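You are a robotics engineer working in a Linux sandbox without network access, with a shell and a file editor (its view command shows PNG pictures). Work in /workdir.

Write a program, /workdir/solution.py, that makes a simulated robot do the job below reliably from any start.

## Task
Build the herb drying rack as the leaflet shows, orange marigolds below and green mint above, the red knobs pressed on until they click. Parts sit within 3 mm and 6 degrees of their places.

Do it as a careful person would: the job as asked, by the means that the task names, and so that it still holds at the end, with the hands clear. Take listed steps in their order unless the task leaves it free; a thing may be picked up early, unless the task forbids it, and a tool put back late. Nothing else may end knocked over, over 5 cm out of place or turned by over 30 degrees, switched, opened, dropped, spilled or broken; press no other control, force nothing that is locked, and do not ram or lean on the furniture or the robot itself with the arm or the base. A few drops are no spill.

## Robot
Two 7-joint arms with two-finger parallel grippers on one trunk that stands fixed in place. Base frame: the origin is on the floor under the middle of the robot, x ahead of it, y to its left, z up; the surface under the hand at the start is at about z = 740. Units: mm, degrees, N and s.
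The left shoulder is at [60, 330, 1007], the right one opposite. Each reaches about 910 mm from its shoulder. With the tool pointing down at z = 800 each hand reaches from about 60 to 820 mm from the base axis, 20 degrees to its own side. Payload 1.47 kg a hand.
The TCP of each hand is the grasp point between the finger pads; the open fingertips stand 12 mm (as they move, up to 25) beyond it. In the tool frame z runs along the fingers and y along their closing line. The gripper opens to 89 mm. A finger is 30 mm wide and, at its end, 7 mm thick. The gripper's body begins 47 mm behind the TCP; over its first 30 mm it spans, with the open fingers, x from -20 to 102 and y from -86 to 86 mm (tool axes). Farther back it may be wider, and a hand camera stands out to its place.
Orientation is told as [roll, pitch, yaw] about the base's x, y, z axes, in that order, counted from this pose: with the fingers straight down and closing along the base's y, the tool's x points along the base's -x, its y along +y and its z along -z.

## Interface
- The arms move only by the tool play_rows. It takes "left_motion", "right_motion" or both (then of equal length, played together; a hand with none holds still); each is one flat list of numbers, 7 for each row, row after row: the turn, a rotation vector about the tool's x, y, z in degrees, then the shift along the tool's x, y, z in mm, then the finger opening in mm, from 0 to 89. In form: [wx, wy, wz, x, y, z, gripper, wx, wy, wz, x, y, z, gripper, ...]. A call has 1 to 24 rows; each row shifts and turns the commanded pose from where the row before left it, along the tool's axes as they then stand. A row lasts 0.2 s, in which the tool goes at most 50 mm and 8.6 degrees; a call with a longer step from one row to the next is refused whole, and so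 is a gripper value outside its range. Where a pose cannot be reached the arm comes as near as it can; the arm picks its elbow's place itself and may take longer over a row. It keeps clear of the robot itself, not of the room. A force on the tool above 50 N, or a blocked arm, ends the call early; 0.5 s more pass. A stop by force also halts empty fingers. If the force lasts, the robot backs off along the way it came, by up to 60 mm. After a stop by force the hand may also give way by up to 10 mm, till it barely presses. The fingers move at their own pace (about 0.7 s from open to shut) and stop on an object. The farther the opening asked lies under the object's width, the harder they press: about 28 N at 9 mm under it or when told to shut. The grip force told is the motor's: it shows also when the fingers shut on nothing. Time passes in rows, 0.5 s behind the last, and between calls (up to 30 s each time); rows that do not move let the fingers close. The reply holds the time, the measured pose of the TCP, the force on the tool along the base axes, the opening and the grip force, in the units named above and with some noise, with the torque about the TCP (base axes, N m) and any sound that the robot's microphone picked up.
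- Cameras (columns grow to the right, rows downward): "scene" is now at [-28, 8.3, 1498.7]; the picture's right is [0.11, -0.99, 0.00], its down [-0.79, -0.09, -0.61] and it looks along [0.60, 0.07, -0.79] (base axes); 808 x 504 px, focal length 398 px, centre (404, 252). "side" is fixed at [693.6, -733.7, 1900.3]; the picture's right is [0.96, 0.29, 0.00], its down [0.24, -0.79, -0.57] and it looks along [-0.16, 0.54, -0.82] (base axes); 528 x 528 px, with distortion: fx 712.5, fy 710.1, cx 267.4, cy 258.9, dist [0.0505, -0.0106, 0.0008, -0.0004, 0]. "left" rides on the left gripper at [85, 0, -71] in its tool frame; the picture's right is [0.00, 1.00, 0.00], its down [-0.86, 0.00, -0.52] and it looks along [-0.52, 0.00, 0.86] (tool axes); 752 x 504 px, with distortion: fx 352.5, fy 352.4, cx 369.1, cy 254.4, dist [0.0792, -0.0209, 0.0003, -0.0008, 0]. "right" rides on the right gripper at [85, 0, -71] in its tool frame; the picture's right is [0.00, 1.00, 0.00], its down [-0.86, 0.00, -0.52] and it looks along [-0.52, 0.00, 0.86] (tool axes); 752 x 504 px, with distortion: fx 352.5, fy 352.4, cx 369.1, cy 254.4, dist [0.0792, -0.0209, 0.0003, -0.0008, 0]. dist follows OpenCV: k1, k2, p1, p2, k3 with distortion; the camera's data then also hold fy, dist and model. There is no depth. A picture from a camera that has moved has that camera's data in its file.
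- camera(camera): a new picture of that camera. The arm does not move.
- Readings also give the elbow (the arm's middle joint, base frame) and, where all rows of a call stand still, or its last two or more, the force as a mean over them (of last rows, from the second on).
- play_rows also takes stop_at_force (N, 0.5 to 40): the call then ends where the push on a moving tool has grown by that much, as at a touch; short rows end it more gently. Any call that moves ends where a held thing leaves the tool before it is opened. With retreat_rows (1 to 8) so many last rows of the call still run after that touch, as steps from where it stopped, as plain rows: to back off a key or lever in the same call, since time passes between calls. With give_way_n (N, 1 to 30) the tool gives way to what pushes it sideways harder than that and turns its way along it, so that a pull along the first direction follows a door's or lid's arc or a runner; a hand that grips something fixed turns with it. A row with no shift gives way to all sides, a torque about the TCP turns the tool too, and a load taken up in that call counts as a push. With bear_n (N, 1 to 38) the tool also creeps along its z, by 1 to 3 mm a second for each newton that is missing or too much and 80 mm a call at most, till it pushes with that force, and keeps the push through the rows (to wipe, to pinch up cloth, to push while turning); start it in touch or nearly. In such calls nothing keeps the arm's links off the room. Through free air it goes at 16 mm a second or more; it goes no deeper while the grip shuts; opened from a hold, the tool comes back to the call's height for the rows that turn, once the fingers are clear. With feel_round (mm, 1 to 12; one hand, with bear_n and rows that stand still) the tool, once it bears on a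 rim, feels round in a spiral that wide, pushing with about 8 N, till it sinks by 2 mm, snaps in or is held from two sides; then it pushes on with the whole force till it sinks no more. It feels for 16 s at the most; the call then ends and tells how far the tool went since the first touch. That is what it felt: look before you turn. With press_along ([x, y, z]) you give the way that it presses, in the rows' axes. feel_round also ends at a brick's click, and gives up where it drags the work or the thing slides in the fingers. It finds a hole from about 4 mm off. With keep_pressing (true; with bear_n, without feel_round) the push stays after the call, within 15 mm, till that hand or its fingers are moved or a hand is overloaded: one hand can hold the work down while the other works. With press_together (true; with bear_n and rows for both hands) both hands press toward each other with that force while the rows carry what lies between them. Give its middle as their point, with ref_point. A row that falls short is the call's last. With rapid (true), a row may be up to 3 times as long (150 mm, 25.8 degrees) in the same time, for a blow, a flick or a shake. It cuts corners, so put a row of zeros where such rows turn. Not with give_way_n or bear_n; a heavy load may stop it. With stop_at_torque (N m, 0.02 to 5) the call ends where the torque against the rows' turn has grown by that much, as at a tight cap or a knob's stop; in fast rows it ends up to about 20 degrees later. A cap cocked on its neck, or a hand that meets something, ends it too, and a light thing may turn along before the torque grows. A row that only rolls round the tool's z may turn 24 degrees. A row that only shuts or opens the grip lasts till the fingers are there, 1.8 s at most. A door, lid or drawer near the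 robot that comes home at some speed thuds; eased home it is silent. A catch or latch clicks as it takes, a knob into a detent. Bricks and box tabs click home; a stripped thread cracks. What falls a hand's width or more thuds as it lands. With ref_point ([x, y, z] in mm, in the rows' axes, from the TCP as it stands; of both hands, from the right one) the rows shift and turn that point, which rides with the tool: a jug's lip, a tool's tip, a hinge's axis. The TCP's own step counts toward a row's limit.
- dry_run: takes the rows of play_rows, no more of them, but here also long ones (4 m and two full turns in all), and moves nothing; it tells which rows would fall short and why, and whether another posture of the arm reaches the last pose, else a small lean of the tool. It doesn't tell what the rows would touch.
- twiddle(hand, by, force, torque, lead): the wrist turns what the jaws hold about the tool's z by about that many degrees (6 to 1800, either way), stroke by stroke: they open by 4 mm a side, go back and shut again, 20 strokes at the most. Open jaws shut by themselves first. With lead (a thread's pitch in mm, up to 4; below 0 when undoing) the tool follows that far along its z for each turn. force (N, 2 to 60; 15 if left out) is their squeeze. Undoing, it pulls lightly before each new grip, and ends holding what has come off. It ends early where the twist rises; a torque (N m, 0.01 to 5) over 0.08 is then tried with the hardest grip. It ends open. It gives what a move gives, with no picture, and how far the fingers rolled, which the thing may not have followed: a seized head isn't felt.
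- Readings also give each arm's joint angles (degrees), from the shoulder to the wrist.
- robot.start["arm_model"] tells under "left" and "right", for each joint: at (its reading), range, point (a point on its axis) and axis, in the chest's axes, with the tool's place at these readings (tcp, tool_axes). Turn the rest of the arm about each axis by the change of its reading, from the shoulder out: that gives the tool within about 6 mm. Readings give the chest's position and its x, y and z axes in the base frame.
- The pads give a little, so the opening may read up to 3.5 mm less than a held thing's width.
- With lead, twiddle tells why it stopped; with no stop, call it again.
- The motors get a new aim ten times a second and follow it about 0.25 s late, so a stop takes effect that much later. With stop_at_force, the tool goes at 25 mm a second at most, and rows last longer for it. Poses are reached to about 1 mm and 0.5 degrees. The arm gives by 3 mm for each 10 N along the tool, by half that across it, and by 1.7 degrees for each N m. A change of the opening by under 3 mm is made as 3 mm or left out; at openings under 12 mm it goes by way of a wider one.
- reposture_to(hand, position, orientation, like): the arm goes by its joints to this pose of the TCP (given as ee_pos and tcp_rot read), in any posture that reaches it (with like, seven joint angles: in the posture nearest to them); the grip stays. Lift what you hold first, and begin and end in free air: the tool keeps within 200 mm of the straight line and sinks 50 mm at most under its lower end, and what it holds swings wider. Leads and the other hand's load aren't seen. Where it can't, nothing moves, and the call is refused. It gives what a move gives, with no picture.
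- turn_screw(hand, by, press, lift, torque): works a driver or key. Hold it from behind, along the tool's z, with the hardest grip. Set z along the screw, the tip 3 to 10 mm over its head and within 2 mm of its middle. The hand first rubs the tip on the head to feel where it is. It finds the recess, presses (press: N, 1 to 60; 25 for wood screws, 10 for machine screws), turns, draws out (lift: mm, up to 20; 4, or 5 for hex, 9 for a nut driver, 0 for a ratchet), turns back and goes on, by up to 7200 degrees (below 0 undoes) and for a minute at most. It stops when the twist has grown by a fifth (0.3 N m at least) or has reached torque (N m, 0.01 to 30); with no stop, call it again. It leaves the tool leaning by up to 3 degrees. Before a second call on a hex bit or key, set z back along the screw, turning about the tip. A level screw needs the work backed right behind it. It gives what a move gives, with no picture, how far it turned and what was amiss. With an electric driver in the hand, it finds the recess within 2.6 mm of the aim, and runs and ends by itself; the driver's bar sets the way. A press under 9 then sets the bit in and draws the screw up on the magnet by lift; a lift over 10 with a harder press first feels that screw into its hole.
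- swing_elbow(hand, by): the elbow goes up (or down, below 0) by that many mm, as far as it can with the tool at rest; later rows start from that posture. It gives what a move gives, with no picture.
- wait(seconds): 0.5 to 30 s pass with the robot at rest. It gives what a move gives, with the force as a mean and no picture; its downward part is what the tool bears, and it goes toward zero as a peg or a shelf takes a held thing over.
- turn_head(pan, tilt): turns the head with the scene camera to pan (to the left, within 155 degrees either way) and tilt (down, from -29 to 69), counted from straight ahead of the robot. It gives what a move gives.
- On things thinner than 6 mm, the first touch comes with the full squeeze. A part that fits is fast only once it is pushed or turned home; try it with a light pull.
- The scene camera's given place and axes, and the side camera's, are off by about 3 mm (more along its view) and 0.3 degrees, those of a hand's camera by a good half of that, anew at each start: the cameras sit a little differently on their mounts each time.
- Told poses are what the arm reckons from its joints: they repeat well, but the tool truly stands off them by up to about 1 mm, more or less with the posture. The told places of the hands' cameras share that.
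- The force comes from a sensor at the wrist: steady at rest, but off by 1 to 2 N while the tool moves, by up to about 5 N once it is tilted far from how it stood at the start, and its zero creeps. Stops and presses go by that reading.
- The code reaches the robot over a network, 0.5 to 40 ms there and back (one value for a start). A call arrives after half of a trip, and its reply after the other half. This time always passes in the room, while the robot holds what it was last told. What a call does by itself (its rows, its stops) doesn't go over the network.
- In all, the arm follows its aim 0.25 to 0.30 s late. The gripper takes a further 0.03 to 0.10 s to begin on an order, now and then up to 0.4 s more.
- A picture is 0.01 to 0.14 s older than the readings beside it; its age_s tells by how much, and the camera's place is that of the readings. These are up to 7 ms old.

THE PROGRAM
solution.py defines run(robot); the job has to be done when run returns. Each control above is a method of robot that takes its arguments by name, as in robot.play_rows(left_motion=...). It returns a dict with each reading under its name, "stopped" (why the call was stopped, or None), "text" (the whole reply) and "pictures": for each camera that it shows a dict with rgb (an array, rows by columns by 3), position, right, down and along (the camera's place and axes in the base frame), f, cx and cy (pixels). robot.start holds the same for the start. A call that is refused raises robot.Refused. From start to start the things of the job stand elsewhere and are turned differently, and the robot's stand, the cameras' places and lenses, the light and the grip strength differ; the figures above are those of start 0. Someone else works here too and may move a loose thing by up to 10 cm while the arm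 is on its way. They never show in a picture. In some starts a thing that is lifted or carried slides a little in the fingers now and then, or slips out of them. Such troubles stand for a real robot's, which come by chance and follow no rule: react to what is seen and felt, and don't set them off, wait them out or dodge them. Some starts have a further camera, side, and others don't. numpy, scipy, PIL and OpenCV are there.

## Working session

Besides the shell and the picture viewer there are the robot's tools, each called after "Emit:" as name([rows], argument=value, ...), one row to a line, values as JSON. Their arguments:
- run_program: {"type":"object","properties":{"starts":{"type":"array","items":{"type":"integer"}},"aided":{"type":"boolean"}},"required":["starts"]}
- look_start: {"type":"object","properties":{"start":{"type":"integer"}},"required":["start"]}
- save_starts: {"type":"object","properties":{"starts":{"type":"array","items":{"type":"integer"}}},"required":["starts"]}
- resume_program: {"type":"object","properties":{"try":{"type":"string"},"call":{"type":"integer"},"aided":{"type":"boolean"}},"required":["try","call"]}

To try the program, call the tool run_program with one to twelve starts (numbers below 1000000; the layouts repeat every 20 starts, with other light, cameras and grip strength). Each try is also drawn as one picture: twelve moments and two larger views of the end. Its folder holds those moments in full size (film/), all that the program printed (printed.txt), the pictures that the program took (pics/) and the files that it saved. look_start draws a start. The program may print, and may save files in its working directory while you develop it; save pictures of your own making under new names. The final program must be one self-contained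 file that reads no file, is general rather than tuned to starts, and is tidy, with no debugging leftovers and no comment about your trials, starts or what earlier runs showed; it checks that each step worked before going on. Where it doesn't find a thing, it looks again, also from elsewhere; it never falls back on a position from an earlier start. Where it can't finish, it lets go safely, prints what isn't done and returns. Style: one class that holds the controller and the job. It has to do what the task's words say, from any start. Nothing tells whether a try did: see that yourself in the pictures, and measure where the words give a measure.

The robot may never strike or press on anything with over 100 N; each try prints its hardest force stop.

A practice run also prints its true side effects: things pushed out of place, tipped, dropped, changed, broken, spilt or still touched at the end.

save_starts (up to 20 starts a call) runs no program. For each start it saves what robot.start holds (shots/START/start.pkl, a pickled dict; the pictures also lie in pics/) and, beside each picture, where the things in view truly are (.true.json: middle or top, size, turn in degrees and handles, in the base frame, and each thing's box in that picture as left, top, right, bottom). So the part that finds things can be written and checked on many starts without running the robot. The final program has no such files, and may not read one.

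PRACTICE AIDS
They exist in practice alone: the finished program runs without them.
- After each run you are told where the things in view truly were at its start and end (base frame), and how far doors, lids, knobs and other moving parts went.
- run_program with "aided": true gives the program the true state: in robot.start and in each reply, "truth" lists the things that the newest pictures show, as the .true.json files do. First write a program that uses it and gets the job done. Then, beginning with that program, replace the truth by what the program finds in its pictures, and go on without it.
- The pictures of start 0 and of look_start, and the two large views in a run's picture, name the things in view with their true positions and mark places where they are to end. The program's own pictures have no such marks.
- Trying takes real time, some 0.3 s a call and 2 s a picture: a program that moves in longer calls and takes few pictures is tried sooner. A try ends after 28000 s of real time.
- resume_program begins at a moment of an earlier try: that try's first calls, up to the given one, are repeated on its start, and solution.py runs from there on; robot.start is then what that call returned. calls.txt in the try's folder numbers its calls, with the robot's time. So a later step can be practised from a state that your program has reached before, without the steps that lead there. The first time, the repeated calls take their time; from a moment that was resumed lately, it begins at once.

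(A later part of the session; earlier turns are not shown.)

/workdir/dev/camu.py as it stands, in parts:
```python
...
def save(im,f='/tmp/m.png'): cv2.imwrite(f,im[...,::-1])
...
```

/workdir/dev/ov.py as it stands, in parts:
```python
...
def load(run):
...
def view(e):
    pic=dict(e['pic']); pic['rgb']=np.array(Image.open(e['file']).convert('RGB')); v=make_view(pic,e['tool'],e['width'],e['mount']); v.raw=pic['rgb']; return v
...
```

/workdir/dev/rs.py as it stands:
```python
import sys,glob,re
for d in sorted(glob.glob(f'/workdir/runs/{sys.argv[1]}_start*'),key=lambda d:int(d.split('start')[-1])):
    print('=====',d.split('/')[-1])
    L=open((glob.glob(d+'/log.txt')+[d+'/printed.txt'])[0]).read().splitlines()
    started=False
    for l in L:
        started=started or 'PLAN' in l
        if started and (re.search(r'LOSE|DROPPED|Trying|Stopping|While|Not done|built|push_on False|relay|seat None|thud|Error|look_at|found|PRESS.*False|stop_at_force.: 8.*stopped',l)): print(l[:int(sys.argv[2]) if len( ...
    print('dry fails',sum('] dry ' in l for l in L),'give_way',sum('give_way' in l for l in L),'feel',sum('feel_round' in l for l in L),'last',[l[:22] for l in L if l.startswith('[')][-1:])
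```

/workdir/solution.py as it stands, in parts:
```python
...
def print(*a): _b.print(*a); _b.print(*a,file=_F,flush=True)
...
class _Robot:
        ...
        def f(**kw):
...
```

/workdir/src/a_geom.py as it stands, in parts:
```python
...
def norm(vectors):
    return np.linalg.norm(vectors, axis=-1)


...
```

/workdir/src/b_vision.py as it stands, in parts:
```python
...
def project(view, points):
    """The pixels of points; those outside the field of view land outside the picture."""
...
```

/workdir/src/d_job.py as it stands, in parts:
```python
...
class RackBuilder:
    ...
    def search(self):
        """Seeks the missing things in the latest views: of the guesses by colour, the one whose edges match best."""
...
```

```bash
cd /workdir; python3 dev/rs.py 016 130 | awk '/look_at/{n++; next} {if(n) printf "   (%d look_at)\n", n; n=0; print}' | grep -v "^Trying again: a .* slipped\|^Not done\|^dry"
```

```text
===== 016_start40
[31s r72 p2] DROPPED short [517.1, 226.3, 911.1]
[34s r72 p2] LOSE short [515.7 225.1 859.5] sl0.0 yaw44.4
   (1 look_at)
[37s r81 p3] found short [469.1 228.2 751. ] sl90.0 yaw77.1 ERR[-1.8 -1.1  0. ] tt90
[135s r298 p21] DROPPED short [467.5, 246.4, 911.0]
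[139s r298 p21] LOSE short [476.  216.5 869. ] sl55.0 yaw105.8
   (1 look_at)
[142s r307 p22] found short [462.3 225.  751. ] sl90.0 yaw21.5 ERR[-0.6  0.1  0. ] tt90
[349s r839 p60] LOSE base [609.  178.6 740. ] sl0.0 yaw119.6
Trying again: the rack is not where it was.
   (19 look_at)
Stopping: the base is nowhere to be seen.
===== 016_start41
[62s r122 p7] LOSE short [336.8  68.4 859.8] sl0.1 yaw15.0
   (1 look_at)
[65s r130 p8] found short [336.7  68.3 740. ] sl0.0 yaw0.0 ERR[0.7 0.3 0.4] tt0
The rack is built.
===== 016_start42
[295s r706 p51] DROPPED mint [511.8, -5.9, 992.0]
[299s r706 p51] LOSE mint [512.1  -6.  957.5] sl0.1 yaw-176.9
   (2 look_at)
[328s r769 p54] LOSE knob [619.6 -43.4 740. ] sl0.0 yaw-0.0
   (15 look_at)
[616s r1437 p68] found mint [527.5 -68.  755.9] sl10.3 yaw170.7 ERR[-1.5  1.9 -1.3] tt11 dyaw-0.3
[642s r1495 p72] found knob [621.5 -44.9 740. ] sl0.0 yaw-0.0 ERR[ 3.5 -1.9 -0. ] tt0
[690s r1616 p77] DROPPED knob [403.4, 135.1, 988.2]
[694s r1616 p77] LOSE knob [406.1 132.7 955.9] sl0.2 yaw-48.1
   (1 look_at)
[696s r1623 p78] found knob [395.7 252.3 740. ] sl0.0 yaw-0.0 ERR[-0.3  0.3 -0. ] tt0
The rack is built.
===== 016_start43
[143s r301 p20] DROPPED short [393.9, 283.2, 911.6]
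[147s r301 p20] LOSE short [391.1 284.8 860.5] sl0.2 yaw144.4
   (2 look_at)
[154s r317 p22] found short [363.1 334.4 751. ] sl90.0 yaw75.5 ERR[-0.2  0.8 -0. ] tt90
[154s r317 p22] PLAN short [363.1 334.4 751. ] seat None
[154s r324 p22] PLAN short [363.1 334.4 751. ] relay left cost 8.9 to [340. 120. 740.] twist 186>287 lean 30>60 w21
[313s r687 p50] DROPPED long [491.8, 325.9, 937.0]
[317s r687 p50] LOSE long [491.3 326.1 865.8] sl0.3 yaw74.6
   (1 look_at)
[319s r694 p51] found long [450.  384.9 740. ] sl0.0 yaw-0.0 ERR[0.  0.9 0. ] tt0
[387s r861 p64] DROPPED mint [521.6, 110.8, 1004.3]
[393s r861 p64] LOSE mint [520.1 110.8 970.5] sl0.3 yaw85.5
   (19 look_at)
Stopping: the mint screen is nowhere to be seen.
===== 016_start44
[72s r156 p9] DROPPED short [510.6, 272.3, 911.4]
[77s r156 p9] LOSE short [511.2 271.2 859.8] sl0.1 yaw64.3
   (19 look_at)
[272s r524 p30] LOSE short [ 427.2 -225.7  740. ] sl0.0 yaw-120.0
Trying again: a short post is not where it was.
   (2 look_at)
[286s r549 p32] found short [ 427.9 -226.7  740. ] sl0.0 yaw-0.0 ERR[-0.1  0.3  0.3] tt0
   (20 look_at)
[512s r963 p52] found short [626.6 273.4 751. ] sl90.0 yaw135.1 ERR[-39.3  30.5 -51. ] tt0
[564s r1072 p59] DROPPED short [379.0, -88.7, 911.9]
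[568s r1072 p59] LOSE short [379.1 -88.8 860.4] sl0.5 yaw60.0
   (1 look_at)
[570s r1079 p60] found short [377.4 -85.5 751. ] sl90.0 yaw17.6 ERR[-1.6  1.4 -0. ] tt90
[570s r1079 p60] PLAN short [626.6 273.4 751. ] seat None
[570s r1079 p60] PLAN short [377.4 -85.5 751. ] seat None
[570s r1082 p60] PLAN short [626.6 273.4 751. ] relay None
[570s r1086 p60] PLAN short [626.6 273.4 751. ] relay None
[570s r1090 p60] PLAN short [377.4 -85.5 751. ] relay None
[583s r1108 p60] PLAN short [377.4 -85.5 751. ] relay right cost 0.7 to [412.3 -72.3 751. ] twist 273>284 lean 0>0 w21
[594s r1136 p63] DROPPED short [401.3, -117.6, 886.4]
[598s r1136 p63] LOSE short [378.3 -85.3 870.9] sl90.1 yaw-172.1
   (1 look_at)
[600s r1147 p64] found short [380.5 -87.6 751. ] sl90.0 yaw-118.3 ERR[-0.1 -0.2  0. ] tt90
[600s r1147 p64] PLAN short [626.6 273.4 751. ] seat None
[600s r1147 p64] PLAN short [380.5 -87.6 751. ] seat None
[600s r1149 p64] PLAN short [626.6 273.4 751. ] relay None
[600s r1152 p64] PLAN short [626.6 273.4 751. ] relay None
[600s r1156 p64] PLAN short [380.5 -87.6 751. ] relay None
[600s r1170 p64] PLAN short [380.5 -87.6 751. ] relay right cost 2.1 to [412.3 -72.3 751. ] twist 272>284 lean 0>0 w21
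[632s r1216 p69] PLAN short [626.6 273.4 751. ] seat None
[632s r1216 p69] PLAN short [412.4 -72.3 751. ] seat None
[632s r1221 p69] PLAN short [626.6 273.4 751. ] relay None
[632s r1225 p69] PLAN short [626.6 273.4 751. ] relay None
[632s r1231 p69] PLAN short [412.4 -72.3 751. ] relay None
[646s r1251 p69] PLAN short [412.4 -72.3 751. ] relay left cost 3.5 to [412.3  17.7 751. ] twist 184>177 lean 0>0 w21
[673s r1303 p74] PLAN short [626.6 273.4 751. ] seat None
[706s r1369 p80] PLAN short [626.6 273.4 751. ] seat None
[706s r1370 p80] PLAN short [626.6 273.4 751. ] relay None
[706s r1370 p80] PLAN short [626.6 273.4 751. ] relay None
Stopping: no arm can bring a short post to its place.
===== 016_start45
[96s r207 p12] DROPPED short [414.7, -84.6, 912.4]
[100s r207 p12] LOSE short [414.7 -83.8 860.3] sl0.2 yaw29.9
   (1 look_at)
[102s r216 p13] found short [417.4 -87.5 751. ] sl90.0 yaw99.8 ERR[-0.2 -2.5 -0. ] tt90
[262s r589 p41] PRESS long 12 False left lean 0
[338s r799 p55] DROPPED mint [568.3, 155.5, 999.5]
[344s r799 p55] LOSE mint [571.2 155.6 965.3] sl0.2 yaw-80.4
   (19 look_at)
Stopping: the mint screen is nowhere to be seen.
===== 016_start46
[145s r323 p24] PLAN marigold [821.6 455.1 740. ] seat None
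[145s r331 p24] PLAN marigold [821.6 455.1 740. ] relay left cost 8.9 to [460. 330. 740.] twist 87>156 lean 0>0 w10
[190s r425 p32] DROPPED marigold [601.0, 160.4, 918.3]
[193s r425 p32] LOSE marigold [600.8 160.6 884.7] sl0.3 yaw85.7
   (2 look_at)
[203s r447 p34] found marigold [483.2 190.7 749.4] sl7.4 yaw101.2 ERR[-0.5 -0.3 -3.7] tt9 dyaw0.2
[409s r963 p70] DROPPED knob [535.1, 184.7, 968.9]
[413s r963 p70] LOSE knob [535.1 184.7 936.8] sl0.3 yaw40.4
   (76 look_at)
Stopping: the knob is nowhere to be seen.
===== 016_start47
[207s r471 p34] DROPPED long [457.8, 9.1, 941.8]
[212s r471 p34] LOSE long [458.2  10.4 870.8] sl0.2 yaw157.8
   (1 look_at)
[214s r478 p35] found long [430.1 -52.4 740. ] sl0.0 yaw-0.0 ERR[ 1.1 -2.4 -0. ] tt0
[275s r627 p47] DROPPED long [383.7, -289.4, 931.4]
[278s r627 p47] LOSE long [ 383.9 -289.2  860.3] sl0.0 yaw-60.1
   (1 look_at)
[280s r635 p48] found long [ 391.1 -288.9  751. ] sl90.0 yaw-142.7 ERR[-0.9 -1.2 -0. ] tt90
[280s r635 p48] PLAN long [ 391.1 -288.9  751. ] seat None
[280s r642 p48] PLAN long [ 391.1 -288.9  751. ] relay right cost 5.9 to [ 400. -240.  740.] twist 177>67 lean 30>60 w21
[324s r733 p55] DROPPED long [588.8, 23.0, 943.2]
[329s r733 p55] LOSE long [589.4  23.2 871.9] sl0.1 yaw102.5
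   (1 look_at)
[343s r756 p56] found long [535.4 -40.9 751. ] sl90.0 yaw-165.2 ERR[0.2 0.2 0. ] tt90
[562s r1337 p85] DROPPED knob [479.5, 58.2, 988.5]
[566s r1337 p85] LOSE knob [480.1  57.9 956. ] sl0.2 yaw-17.9
   (1 look_at)
[568s r1345 p86] found knob [324.7 -29.2 740. ] sl0.0 yaw0.0 ERR[ 0.7  1.8 -1. ] tt140
[588s r1384 p89] LOSE knob [321.1 -28.9 740. ] sl0.0 yaw-0.0
Trying again: a knob is not where it was.
   (1 look_at)
[592s r1393 p90] found knob [321.1 -29.  740. ] sl0.0 yaw0.0 ERR[-2.9  2.  -1. ] tt140
[604s r1417 p93] LOSE knob [321.3 -28.5 740. ] sl0.0 yaw0.0
Trying again: a knob is not where it was.
   (1 look_at)
[608s r1427 p94] found knob [322.1 -30.5 740. ] sl0.0 yaw-0.0 ERR[-1.9  0.5 -1. ] tt140
[620s r1450 p97] LOSE knob [320.2 -29.8 740. ] sl0.0 yaw15.0
Trying again: a knob is not where it was.
   (1 look_at)
[624s r1462 p98] found knob [325.  -29.6 739.3] sl10.6 yaw1.5 ERR[-1.5  1.  -1.9] tt140
[661s r1548 p103]   push_on False left 7.9 xy [ 2.4 -1.3]
[674s r1609 p105]   play left {} [642.8, 192.5, 953.8] F [-0.4, -1.2, 0.2] w 44.5 None thud
[694s r1655 p107] PRESS knob 12 False left lean 0
Trying again: no arm can press on a knob.
[706s r1681 p109] LOSE knob [643.1 189.7 898. ] sl2.2 yaw-152.6
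Trying again: a knob is not where it was.
   (1 look_at)
[710s r1693 p110] found knob [690.9  95.9 768. ] sl180.0 yaw-0.0 ERR[1.9 4.9 2. ] tt82
[762s r1817 p117] PLAN knob [690.9  95.9 768. ] seat None
[762s r1823 p117] PLAN knob [690.9  95.9 768. ] relay None
[762s r1828 p117] PLAN knob [690.9  95.9 768. ] relay None
Stopping: no arm can bring a knob to its place.
```

```bash
cd /workdir; grep -B12 -A3 "LOSE base" runs/016_start40/log.txt | cut -c1-200; grep -B2 "LOSE short" runs/016_start41/log.txt | cut -c1-200; python3 dev/ov.py 016_start40 1 57 58 59 60
```

```text
[310s r725 p54]   push_on True left 0.3 xy [0.3 0.5]
[314s r738 p55]   rack [0.87] [601.7  72.8 828. ] sl0.0 yaw119.8 ERR[-1.7 -0.   0. ] tt0 dyaw-0.2
[314s r738 p55] SEATED long [0.87, 0.97, 0.97] True ERR[-1.3  0.8  0. ] tt0
[320s r754 p55] dry left hand would fall short: row 9 (row 9: the arm is stretched; short by 21.0 mm and 0.0 degrees; another posture of the arm reaches the last pose)
[320s r762 p55] dry left hand would fall short: row 9, 10, 11, 12 (row 9: the arm is stretched; short by 21.0 mm and 0.0 degrees; another posture of the arm reaches the last pose)
[320s r765 p55] PLAN mint [ 594.9 -170.7  740. ] seat left cost 3.5 to [608.3 178.  898. ] twist 65>56 lean 30>30 w14
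[327s r773 p56]   measure mint True [0.99] [ 597.7 -170.4  740. ] sl0.0 yaw-77.1 ERR[ 1.7 -0.4  0. ] tt0 dyaw-0.1
[331s r781 p57]   measure mint True [0.76] [ 596.1 -169.9  740. ] sl0.0 yaw-77.1 ERR[0.1 0.1 0. ] tt0 dyaw-0.1
[334s r788 p58]   measure mint True [0.93] [ 596.7 -169.7  740. ] sl0.0 yaw-77.1 ERR[0.7 0.3 0. ] tt0 dyaw-0.1
[342s r810 p59]   load True [0.83, 0.85] grip [11.4  0.7 34.5] axis[-28.   -0.2] ERR[ 0.6  0.3 -0. ] tt0 dyaw-0.4
[342s r811 p59]   rack [0.86] [609.  178.6 898. ] sl0.0 yaw119.6 ERR[-1.   0.6  0. ] tt0 dyaw-0.4
[345s r837 p59]   play left {'bear_n': 7} [603.5, 174.6, 933.3] F [-0.2, 1.1, 5.7] w 14.0 None None
[349s r839 p60] LOSE base [609.  178.6 740. ] sl0.0 yaw119.6
[349s r841 p60]   load True [0.83, 0.75] grip [11.6  0.6 34.2] axis[-28.   -0.4] ERR[ 0.3  0.3 -0.1] tt0 dyaw-0.3
[349s r841 p60]   push_on True left -0.3 xy [ 0.2 -0. ]
Trying again: the rack is not where it was.
[58s r117 p7]   measure short False [1.0] [399.1  76.9 740. ] sl0.0 yaw0.0 ERR[ 0.  -0.1  0.4] tt0
[60s r122 p7]   play left {} [337.7, 69.4, 911.3] F [-0.1, 0.2, -0.1] w 0.0 stopped in row 5 (left hand): the held thing left the tool; the commanded pose is now the  None
[62s r122 p7] LOSE short [336.8  68.4 859.8] sl0.1 yaw15.0
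```

View /tmp/m.png

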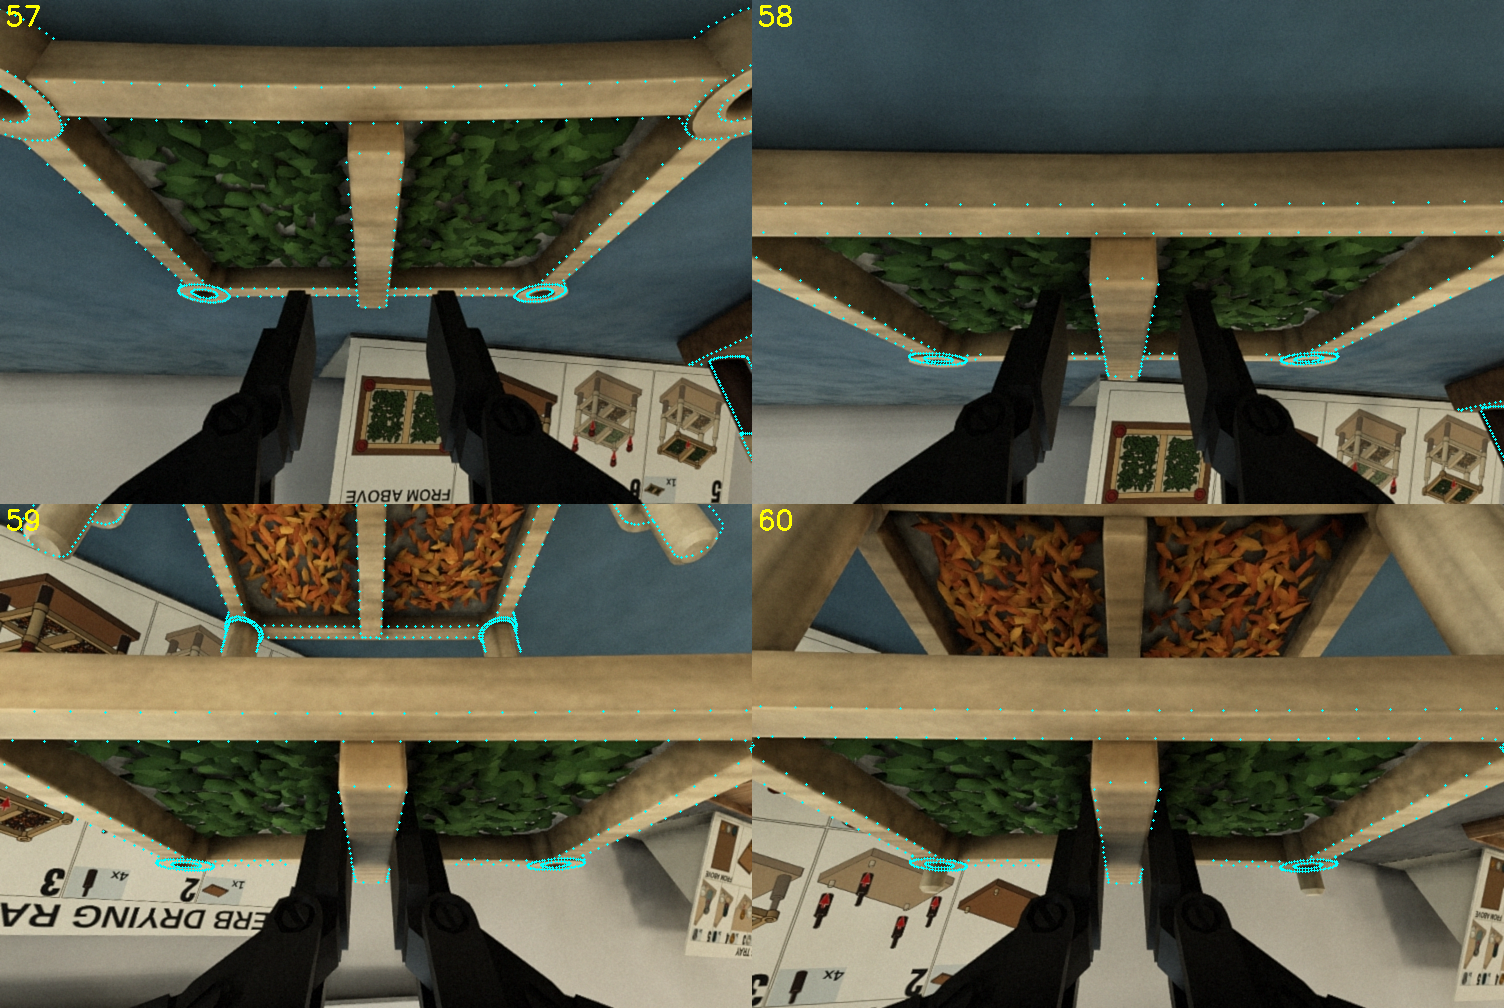

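```bash
cd /workdir; cat > dev/t_ref.py <<'E'
import sys,glob; sys.path[:0]=['.','dev']
from solution import *
from PIL import Image
np.set_printoptions(precision=2)
def ref(f):
    rgb=cv2.GaussianBlur(np.array(Image.open(f).convert('RGB')).astype(np.float32),(0,0),0.7)[::2,::2]
    logs=np.log(rgb+6)
    blueness=np.where((logs[...,2]-logs[...,1]>-0.08)&(rgb[...,1]>40),logs[...,2]-logs[...,0],-9)
    table=blueness>=np.percentile(blueness,95)-0.13
    m=np.median(logs[table],axis=0)
    return np.array([m[1],m[2]-m[0],m[2]-m[1],table.mean()])
for run in sys.argv[1:]:
    for h in('left','right'):
        F=sorted(glob.glob(f'runs/{run}/pics/*_{h}.png')); R=np.array([ref(f) for f in F])
        print(run,h,len(F),'first',R[0],'min',R.min(0),'p10',np.percentile(R,10,axis=0),'p90',np.percentile(R,90,axis=0),'max',R.max(0))
        print('   low',[(f.split('/')[-1][:3],r) for f,r in zip(F,R) if r[1]<R[0,1]-0.12][:4])
E
python3 dev/t_ref.py 016_start40 015_start31 015_start33 015_start37 014_start27
```

```text
016_start40 left 67 first [4.62 0.3  0.05 0.54] min [ 4.32 -0.47 -0.26  0.05] p10 [4.43 0.26 0.03 0.27] p90 [4.66 0.33 0.07 0.62] max [4.71 0.36 0.08 1.  ]
   low [('243', array([ 4.51, -0.47, -0.26,  1.  ]))]
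016_start40 right 15 first [4.6  0.33 0.11 0.58] min [4.51 0.31 0.1  0.24] p10 [4.53 0.32 0.1  0.27] p90 [4.66 0.36 0.12 0.66] max [4.75 0.37 0.12 0.72]
   low []
015_start31 left 60 first [4.6  0.36 0.09 0.51] min [4.47 0.32 0.07 0.23] p10 [4.53 0.34 0.08 0.35] p90 [4.71 0.37 0.09 0.67] max [4.78 0.37 0.09 0.79]
   low []
015_start31 right 31 first [4.7  0.4  0.11 0.45] min [4.66 0.37 0.1  0.33] p10 [4.7  0.37 0.1  0.35] p90 [4.9  0.39 0.11 0.78] max [4.94 0.4  0.11 0.82]
   low []
015_start33 left 41 first [4.66 0.35 0.11 0.56] min [4.42 0.32 0.1  0.24] p10 [4.5  0.34 0.11 0.31] p90 [4.72 0.37 0.12 0.64] max [4.75 0.38 0.13 0.73]
   low []
015_start33 right 43 first [4.84 0.37 0.12 0.57] min [4.55 0.34 0.1  0.18] p10 [4.61 0.35 0.1  0.25] p90 [4.81 0.38 0.12 0.66] max [4.88 0.4  0.13 0.85]
   low []
015_start37 left 73 first [4.9  0.34 0.1  0.54] min [4.6  0.3  0.1  0.21] p10 [4.73 0.32 0.1  0.29] p90 [5.02 0.35 0.11 0.69] max [5.13 0.36 0.11 0.82]
   low []
015_start37 right 13 first [5.16 0.38 0.13 0.56] min [4.9  0.37 0.13 0.44] p10 [4.96 0.37 0.13 0.45] p90 [5.16 0.39 0.14 0.79] max [5.16 0.4  0.14 0.84]
   low []
014_start27 left 53 first [4.66 0.43 0.18 0.58] min [4.54 0.38 0.16 0.12] p10 [4.62 0.39 0.17 0.28] p90 [4.78 0.44 0.19 0.66] max [4.82 0.45 0.19 0.77]
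   low []
014_start27 right 29 first [4.75 0.44 0.18 0.61] min [4.28 0.4  0.15 0.07] p10 [4.57 0.41 0.16 0.29] p90 [4.85 0.44 0.18 0.71] max [4.9  0.45 0.18 0.81]
   low []
```

```bash
cd /workdir; grep -A22 "p60\] found short" runs/016_start44/log.txt | grep dry | cut -c1-210 | head -12; python3 - <<'E'
import sys; sys.path[:0]=['.','dev']
from ov import *
ims=[]
for run,ns in (('016_start43',(65,67)),('016_start45',(56,58)),('016_start42',(52,54))):
    L=load(run); ims.append(np.hstack([view(L[n]).raw for n in ns]))
    print(run,[t for t in L[ns[0]]['truth'] if 'mint' in t['name']])
Image.fromarray(np.vstack(ims)).save('/tmp/m.png')
E
```

```text
016_start43 [{'name': 'mint screen', 'centre': [522.0, 89.0, 890.0], 'size': [200.0, 140.0, 26.0], 'yaw': 85.0, 'tilt': 37, 'foot_top_z': [825.0, 955.0], 'handles': [[518.0, 90.0, 895.0]]}]
016_start45 [{'name': 'mint screen', 'centre': [612.0, 15.0, 802.0], 'size': [200.0, 140.0, 26.0], 'yaw': -110.0, 'tilt': 26, 'foot_top_z': [738.0, 867.0], 'handles': [[613.0, 13.0, 808.0]]}]
016_start42 [{'name': 'mint screen', 'centre': [528.0, -72.0, 770.0], 'size': [200.0, 140.0, 26.0], 'yaw': -9.0, 'tilt': 11, 'foot_top_z': [739.0, 801.0], 'handles': [[527.0, -73.0, 776.0]]}]
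```

View /tmp/m.png

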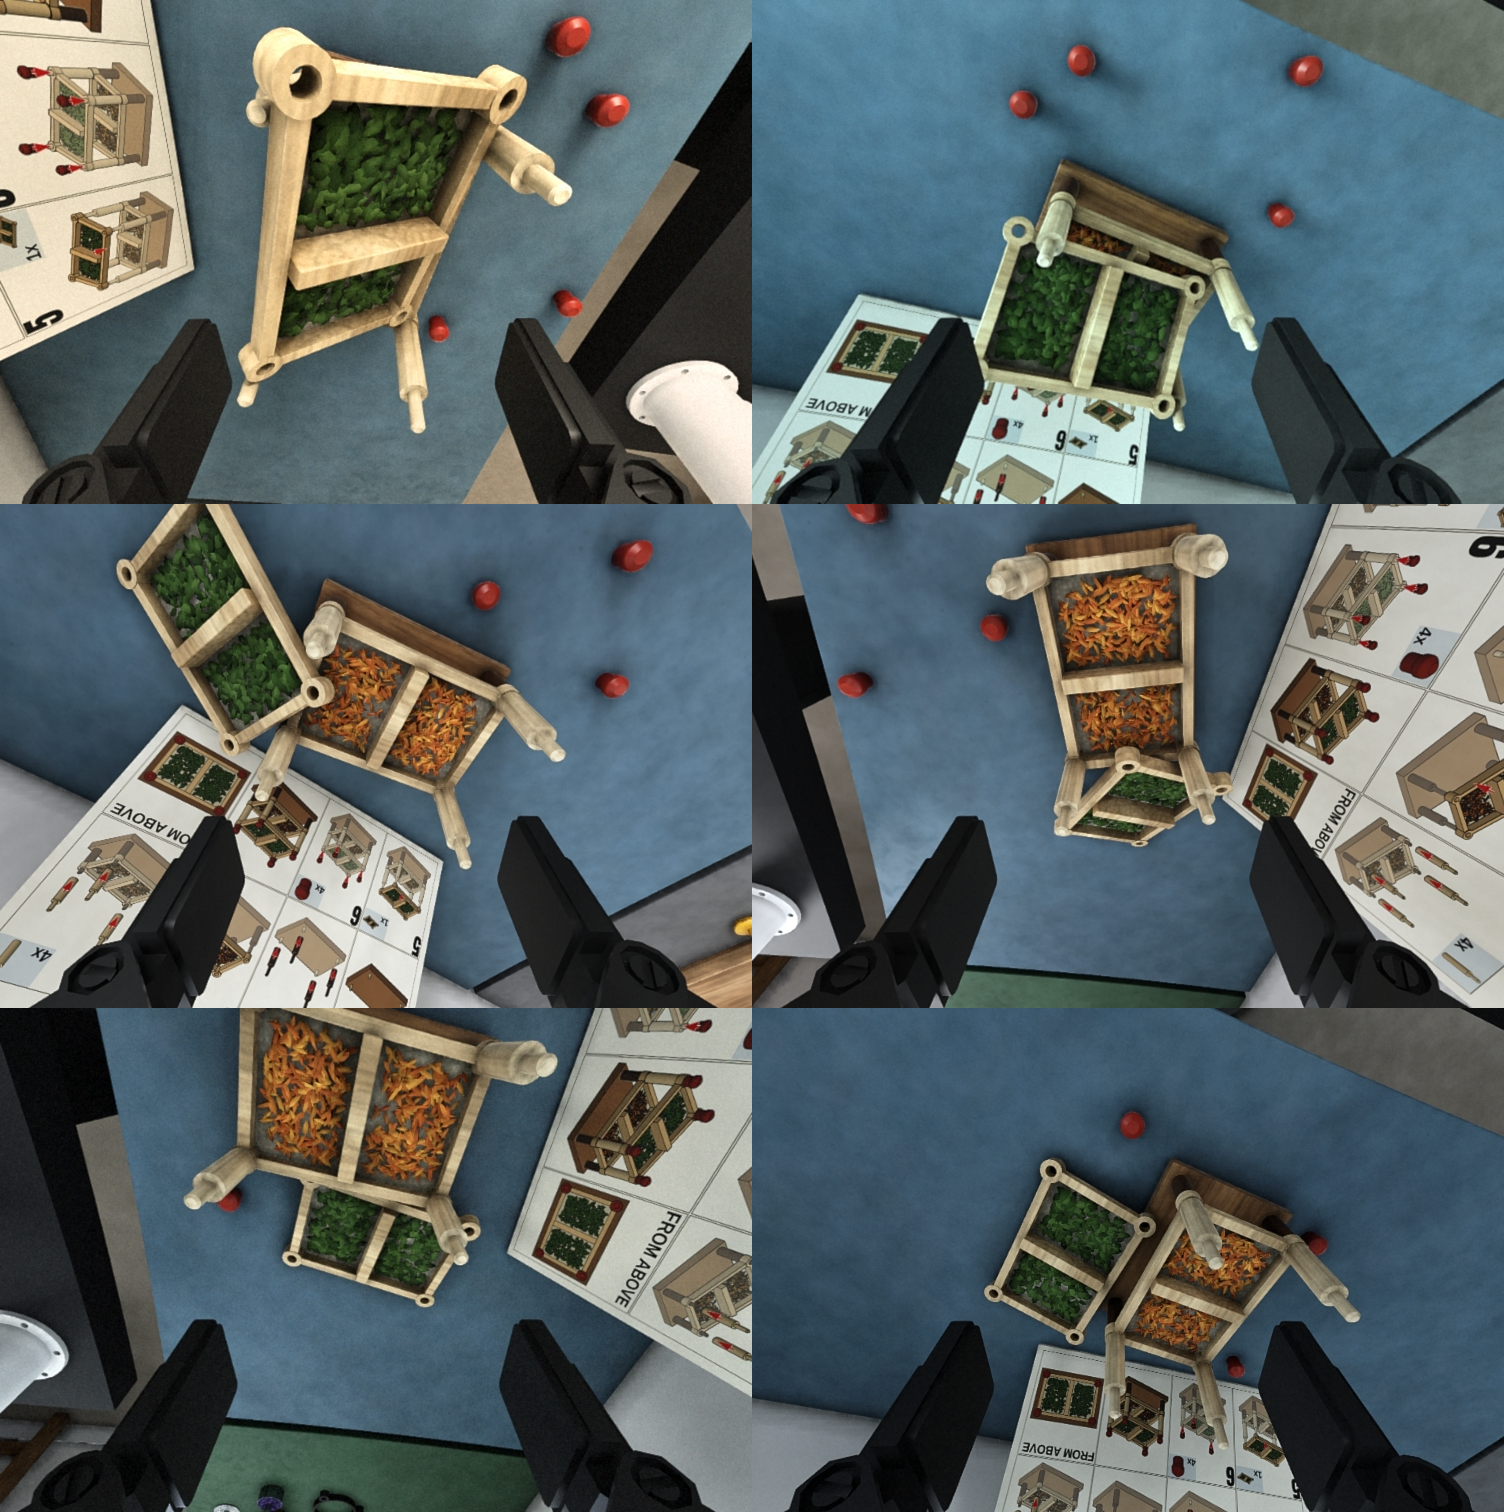

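```bash
cd /workdir; sed -n '/p86\] found knob/,/p90\] found/p' runs/016_start47/log.txt | cut -c1-170;  python3 - <<'E'
import sys; sys.path[:0]=['.','dev']
from ov import *
ims=[]
L=load('016_start47')
for n in (86,87,88,89,90,91,92,94,110,111,112,113):
    v=view(L[n]); t=min([t for t in L[n]['truth'] if 'knob' in t['name']],key=lambda t:t['centre'][2],default=None)
    if t is None or t['centre'][2]>800: ims.append(np.zeros((300,300,3),np.uint8)); continue
    c=project(v,np.array(t['centre'])); r=int(352*24/norm(np.array(t['centre'])-v.eye))
    im=cv2.getRectSubPix(v.raw,(2*r,2*r),tuple(map(float,c))); im=cv2.resize(im,(300,300),interpolation=cv2.INTER_CUBIC); cv2.putText(im,f"{n} t{t['tilt']} y{t['yaw']}",(5,20),0,0.6,(255,255,0),1); ims.append(im)
print(t)
Image.fromarray(np.vstack([np.hstack(ims[i:i+4]) for i in (0,4,8)])).save('/tmp/m.png')
E
```

```text
[568s r1345 p86] found knob [324.7 -29.2 740. ] sl0.0 yaw0.0 ERR[ 0.7  1.8 -1. ] tt140
[576s r1362 p86] PLAN knob [324.7 -29.2 740. ] seat left cost 0.8 to [643.2 190.7 914. ] twist 54>56 lean 0>0 w24
[581s r1370 p87]   measure knob True [0.56] [321.8 -28.3 740. ] sl0.0 yaw-0.0 ERR[-2.2  2.7 -1. ] tt140
[585s r1377 p88]   measure knob True [0.52] [321.1 -28.9 740. ] sl0.0 yaw-0.0 ERR[-2.9  2.1 -1. ] tt140
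[588s r1384 p89]   measure knob False [0.43] [321.1 -28.9 740. ] sl0.0 yaw-0.0 ERR[-2.9  2.1 -1. ] tt140
[588s r1384 p89] LOSE knob [321.1 -28.9 740. ] sl0.0 yaw-0.0
Trying again: a knob is not where it was.
[591s r1387 p89] missing ['knob'] []
[592s r1391 p90] look_at [321.1 -28.9] left [ 281.1  -28.7 1060. ]
[592s r1393 p90] found knob [321.1 -29.  740. ] sl0.0 yaw0.0 ERR[-2.9  2.  -1. ] tt140
{'name': 'post knob', 'centre': [689.0, 91.0, 752.0], 'size': [24.0, 24.0, 28.0], 'yaw': 102.0, 'tilt': 82, 'foot_top_z': [737.0, 767.0]}
```

View /tmp/m.png

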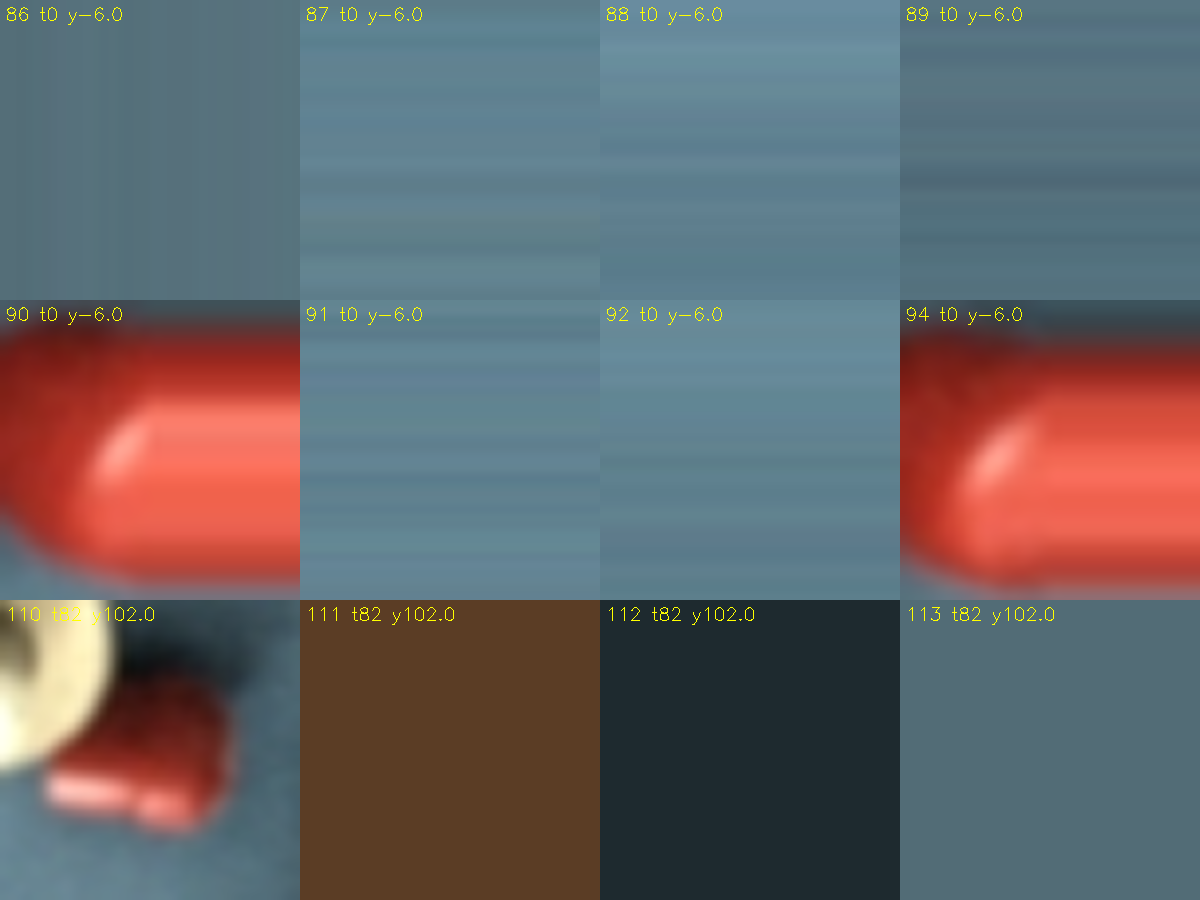

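```bash
cd /workdir; python3 - <<'E'
import sys; sys.path[:0]=['.','dev']
from ov import *
ims=[]
L=load('016_start47')
for n in (86,87,88,89,90,98,99,102):
    v=view(L[n]); t=max([t for t in L[n]['truth'] if 'knob' in t['name']],key=lambda t:t['tilt'],default=None)
    c=project(v,np.array(t['centre'])); r=int(352*24/norm(np.array(t['centre'])-v.eye))
    im=cv2.getRectSubPix(v.raw,(2*r,2*r),tuple(map(float,c))); im=cv2.resize(im,(250,250),interpolation=cv2.INTER_CUBIC); cv2.putText(im,f"{n} t{t['tilt']} y{t['yaw']}",(5,20),0,0.6,(255,255,0),1); ims.append(im)
print(t)
Image.fromarray(np.vstack([np.hstack(ims[i:i+4]) for i in (0,4)])).save('/tmp/m.png')
E
```

```text
{'name': 'post knob', 'centre': [644.0, 190.0, 973.0], 'size': [24.0, 24.0, 28.0], 'yaw': -165.0, 'tilt': 174, 'foot_top_z': [958.0, 989.0]}
```

View /tmp/m.png

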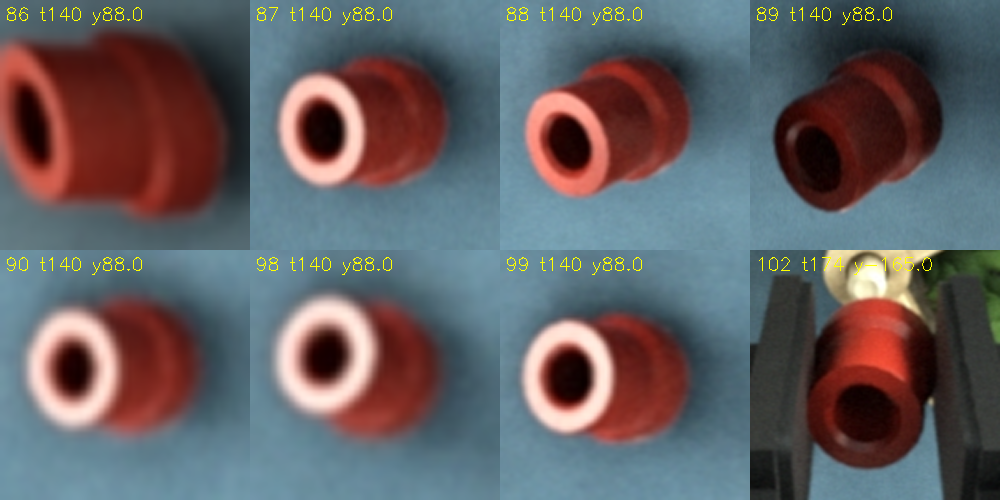

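```bash
cd /workdir; python3 - <<'E'
import re,glob,numpy as np,collections
D=collections.defaultdict(list)
for f in glob.glob('runs/01[456]_start*/log.txt'):
    kind=None
    for l in open(f):
        m=re.search(r'PLAN (\w+)',l)
        if m: kind=m[1]
        m=re.search(r'measure (\w+) True \[([\d.]+)\].*tt(\d+)',l)
        if m and m[1]==kind: D['meas',m[1],int(m[3])>5].append(float(m[2]))
        m=re.search(r'load True \[([\d.]+), ([\d.]+)\].*tt(\d+)',l)
        if m: D['load',kind,int(m[3])>10].append(max(float(m[1]),float(m[2])))
for k in sorted(D): print(k,len(D[k]),np.sort(D[k])[:7],np.median(D[k]))
E
```

```text
('load', 'knob', False) 124 [0.77 0.79 0.8  0.81 0.81 0.81 0.81] 0.89
('load', 'knob', True) 4 [0.55 0.57 0.57 0.58] 0.57
('load', 'long', False) 153 [0.66 0.8  0.8  0.81 0.81 0.81 0.82] 0.94
('load', 'marigold', False) 39 [0.67 0.69 0.69 0.69 0.7  0.71 0.72] 0.77
('load', 'mint', False) 34 [0.65 0.72 0.74 0.75 0.75 0.75 0.75] 0.795
('load', 'short', False) 159 [0.76 0.77 0.79 0.8  0.81 0.81 0.82] 0.93
('load', 'short', True) 2 [0.92 0.96] 0.94
('meas', 'knob', False) 195 [0.79 0.81 0.84 0.85 0.85 0.86 0.86] 0.92
('meas', 'knob', True) 9 [0.47 0.49 0.5  0.52 0.52 0.53 0.56] 0.52
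('meas', 'long', False) 175 [0.88 0.88 0.88 0.89 0.9  0.9  0.9 ] 0.97
('meas', 'marigold', False) 58 [0.73 0.74 0.75 0.76 0.76 0.77 0.77] 0.88
('meas', 'marigold', True) 3 [0.76 0.91 0.98] 0.91
('meas', 'mint', False) 57 [0.75 0.76 0.76 0.76 0.78 0.78 0.78] 0.87
('meas', 'mint', True) 3 [0.74 0.92 0.99] 0.92
('meas', 'short', False) 168 [0.77 0.77 0.77 0.79 0.8  0.83 0.84] 0.94
```

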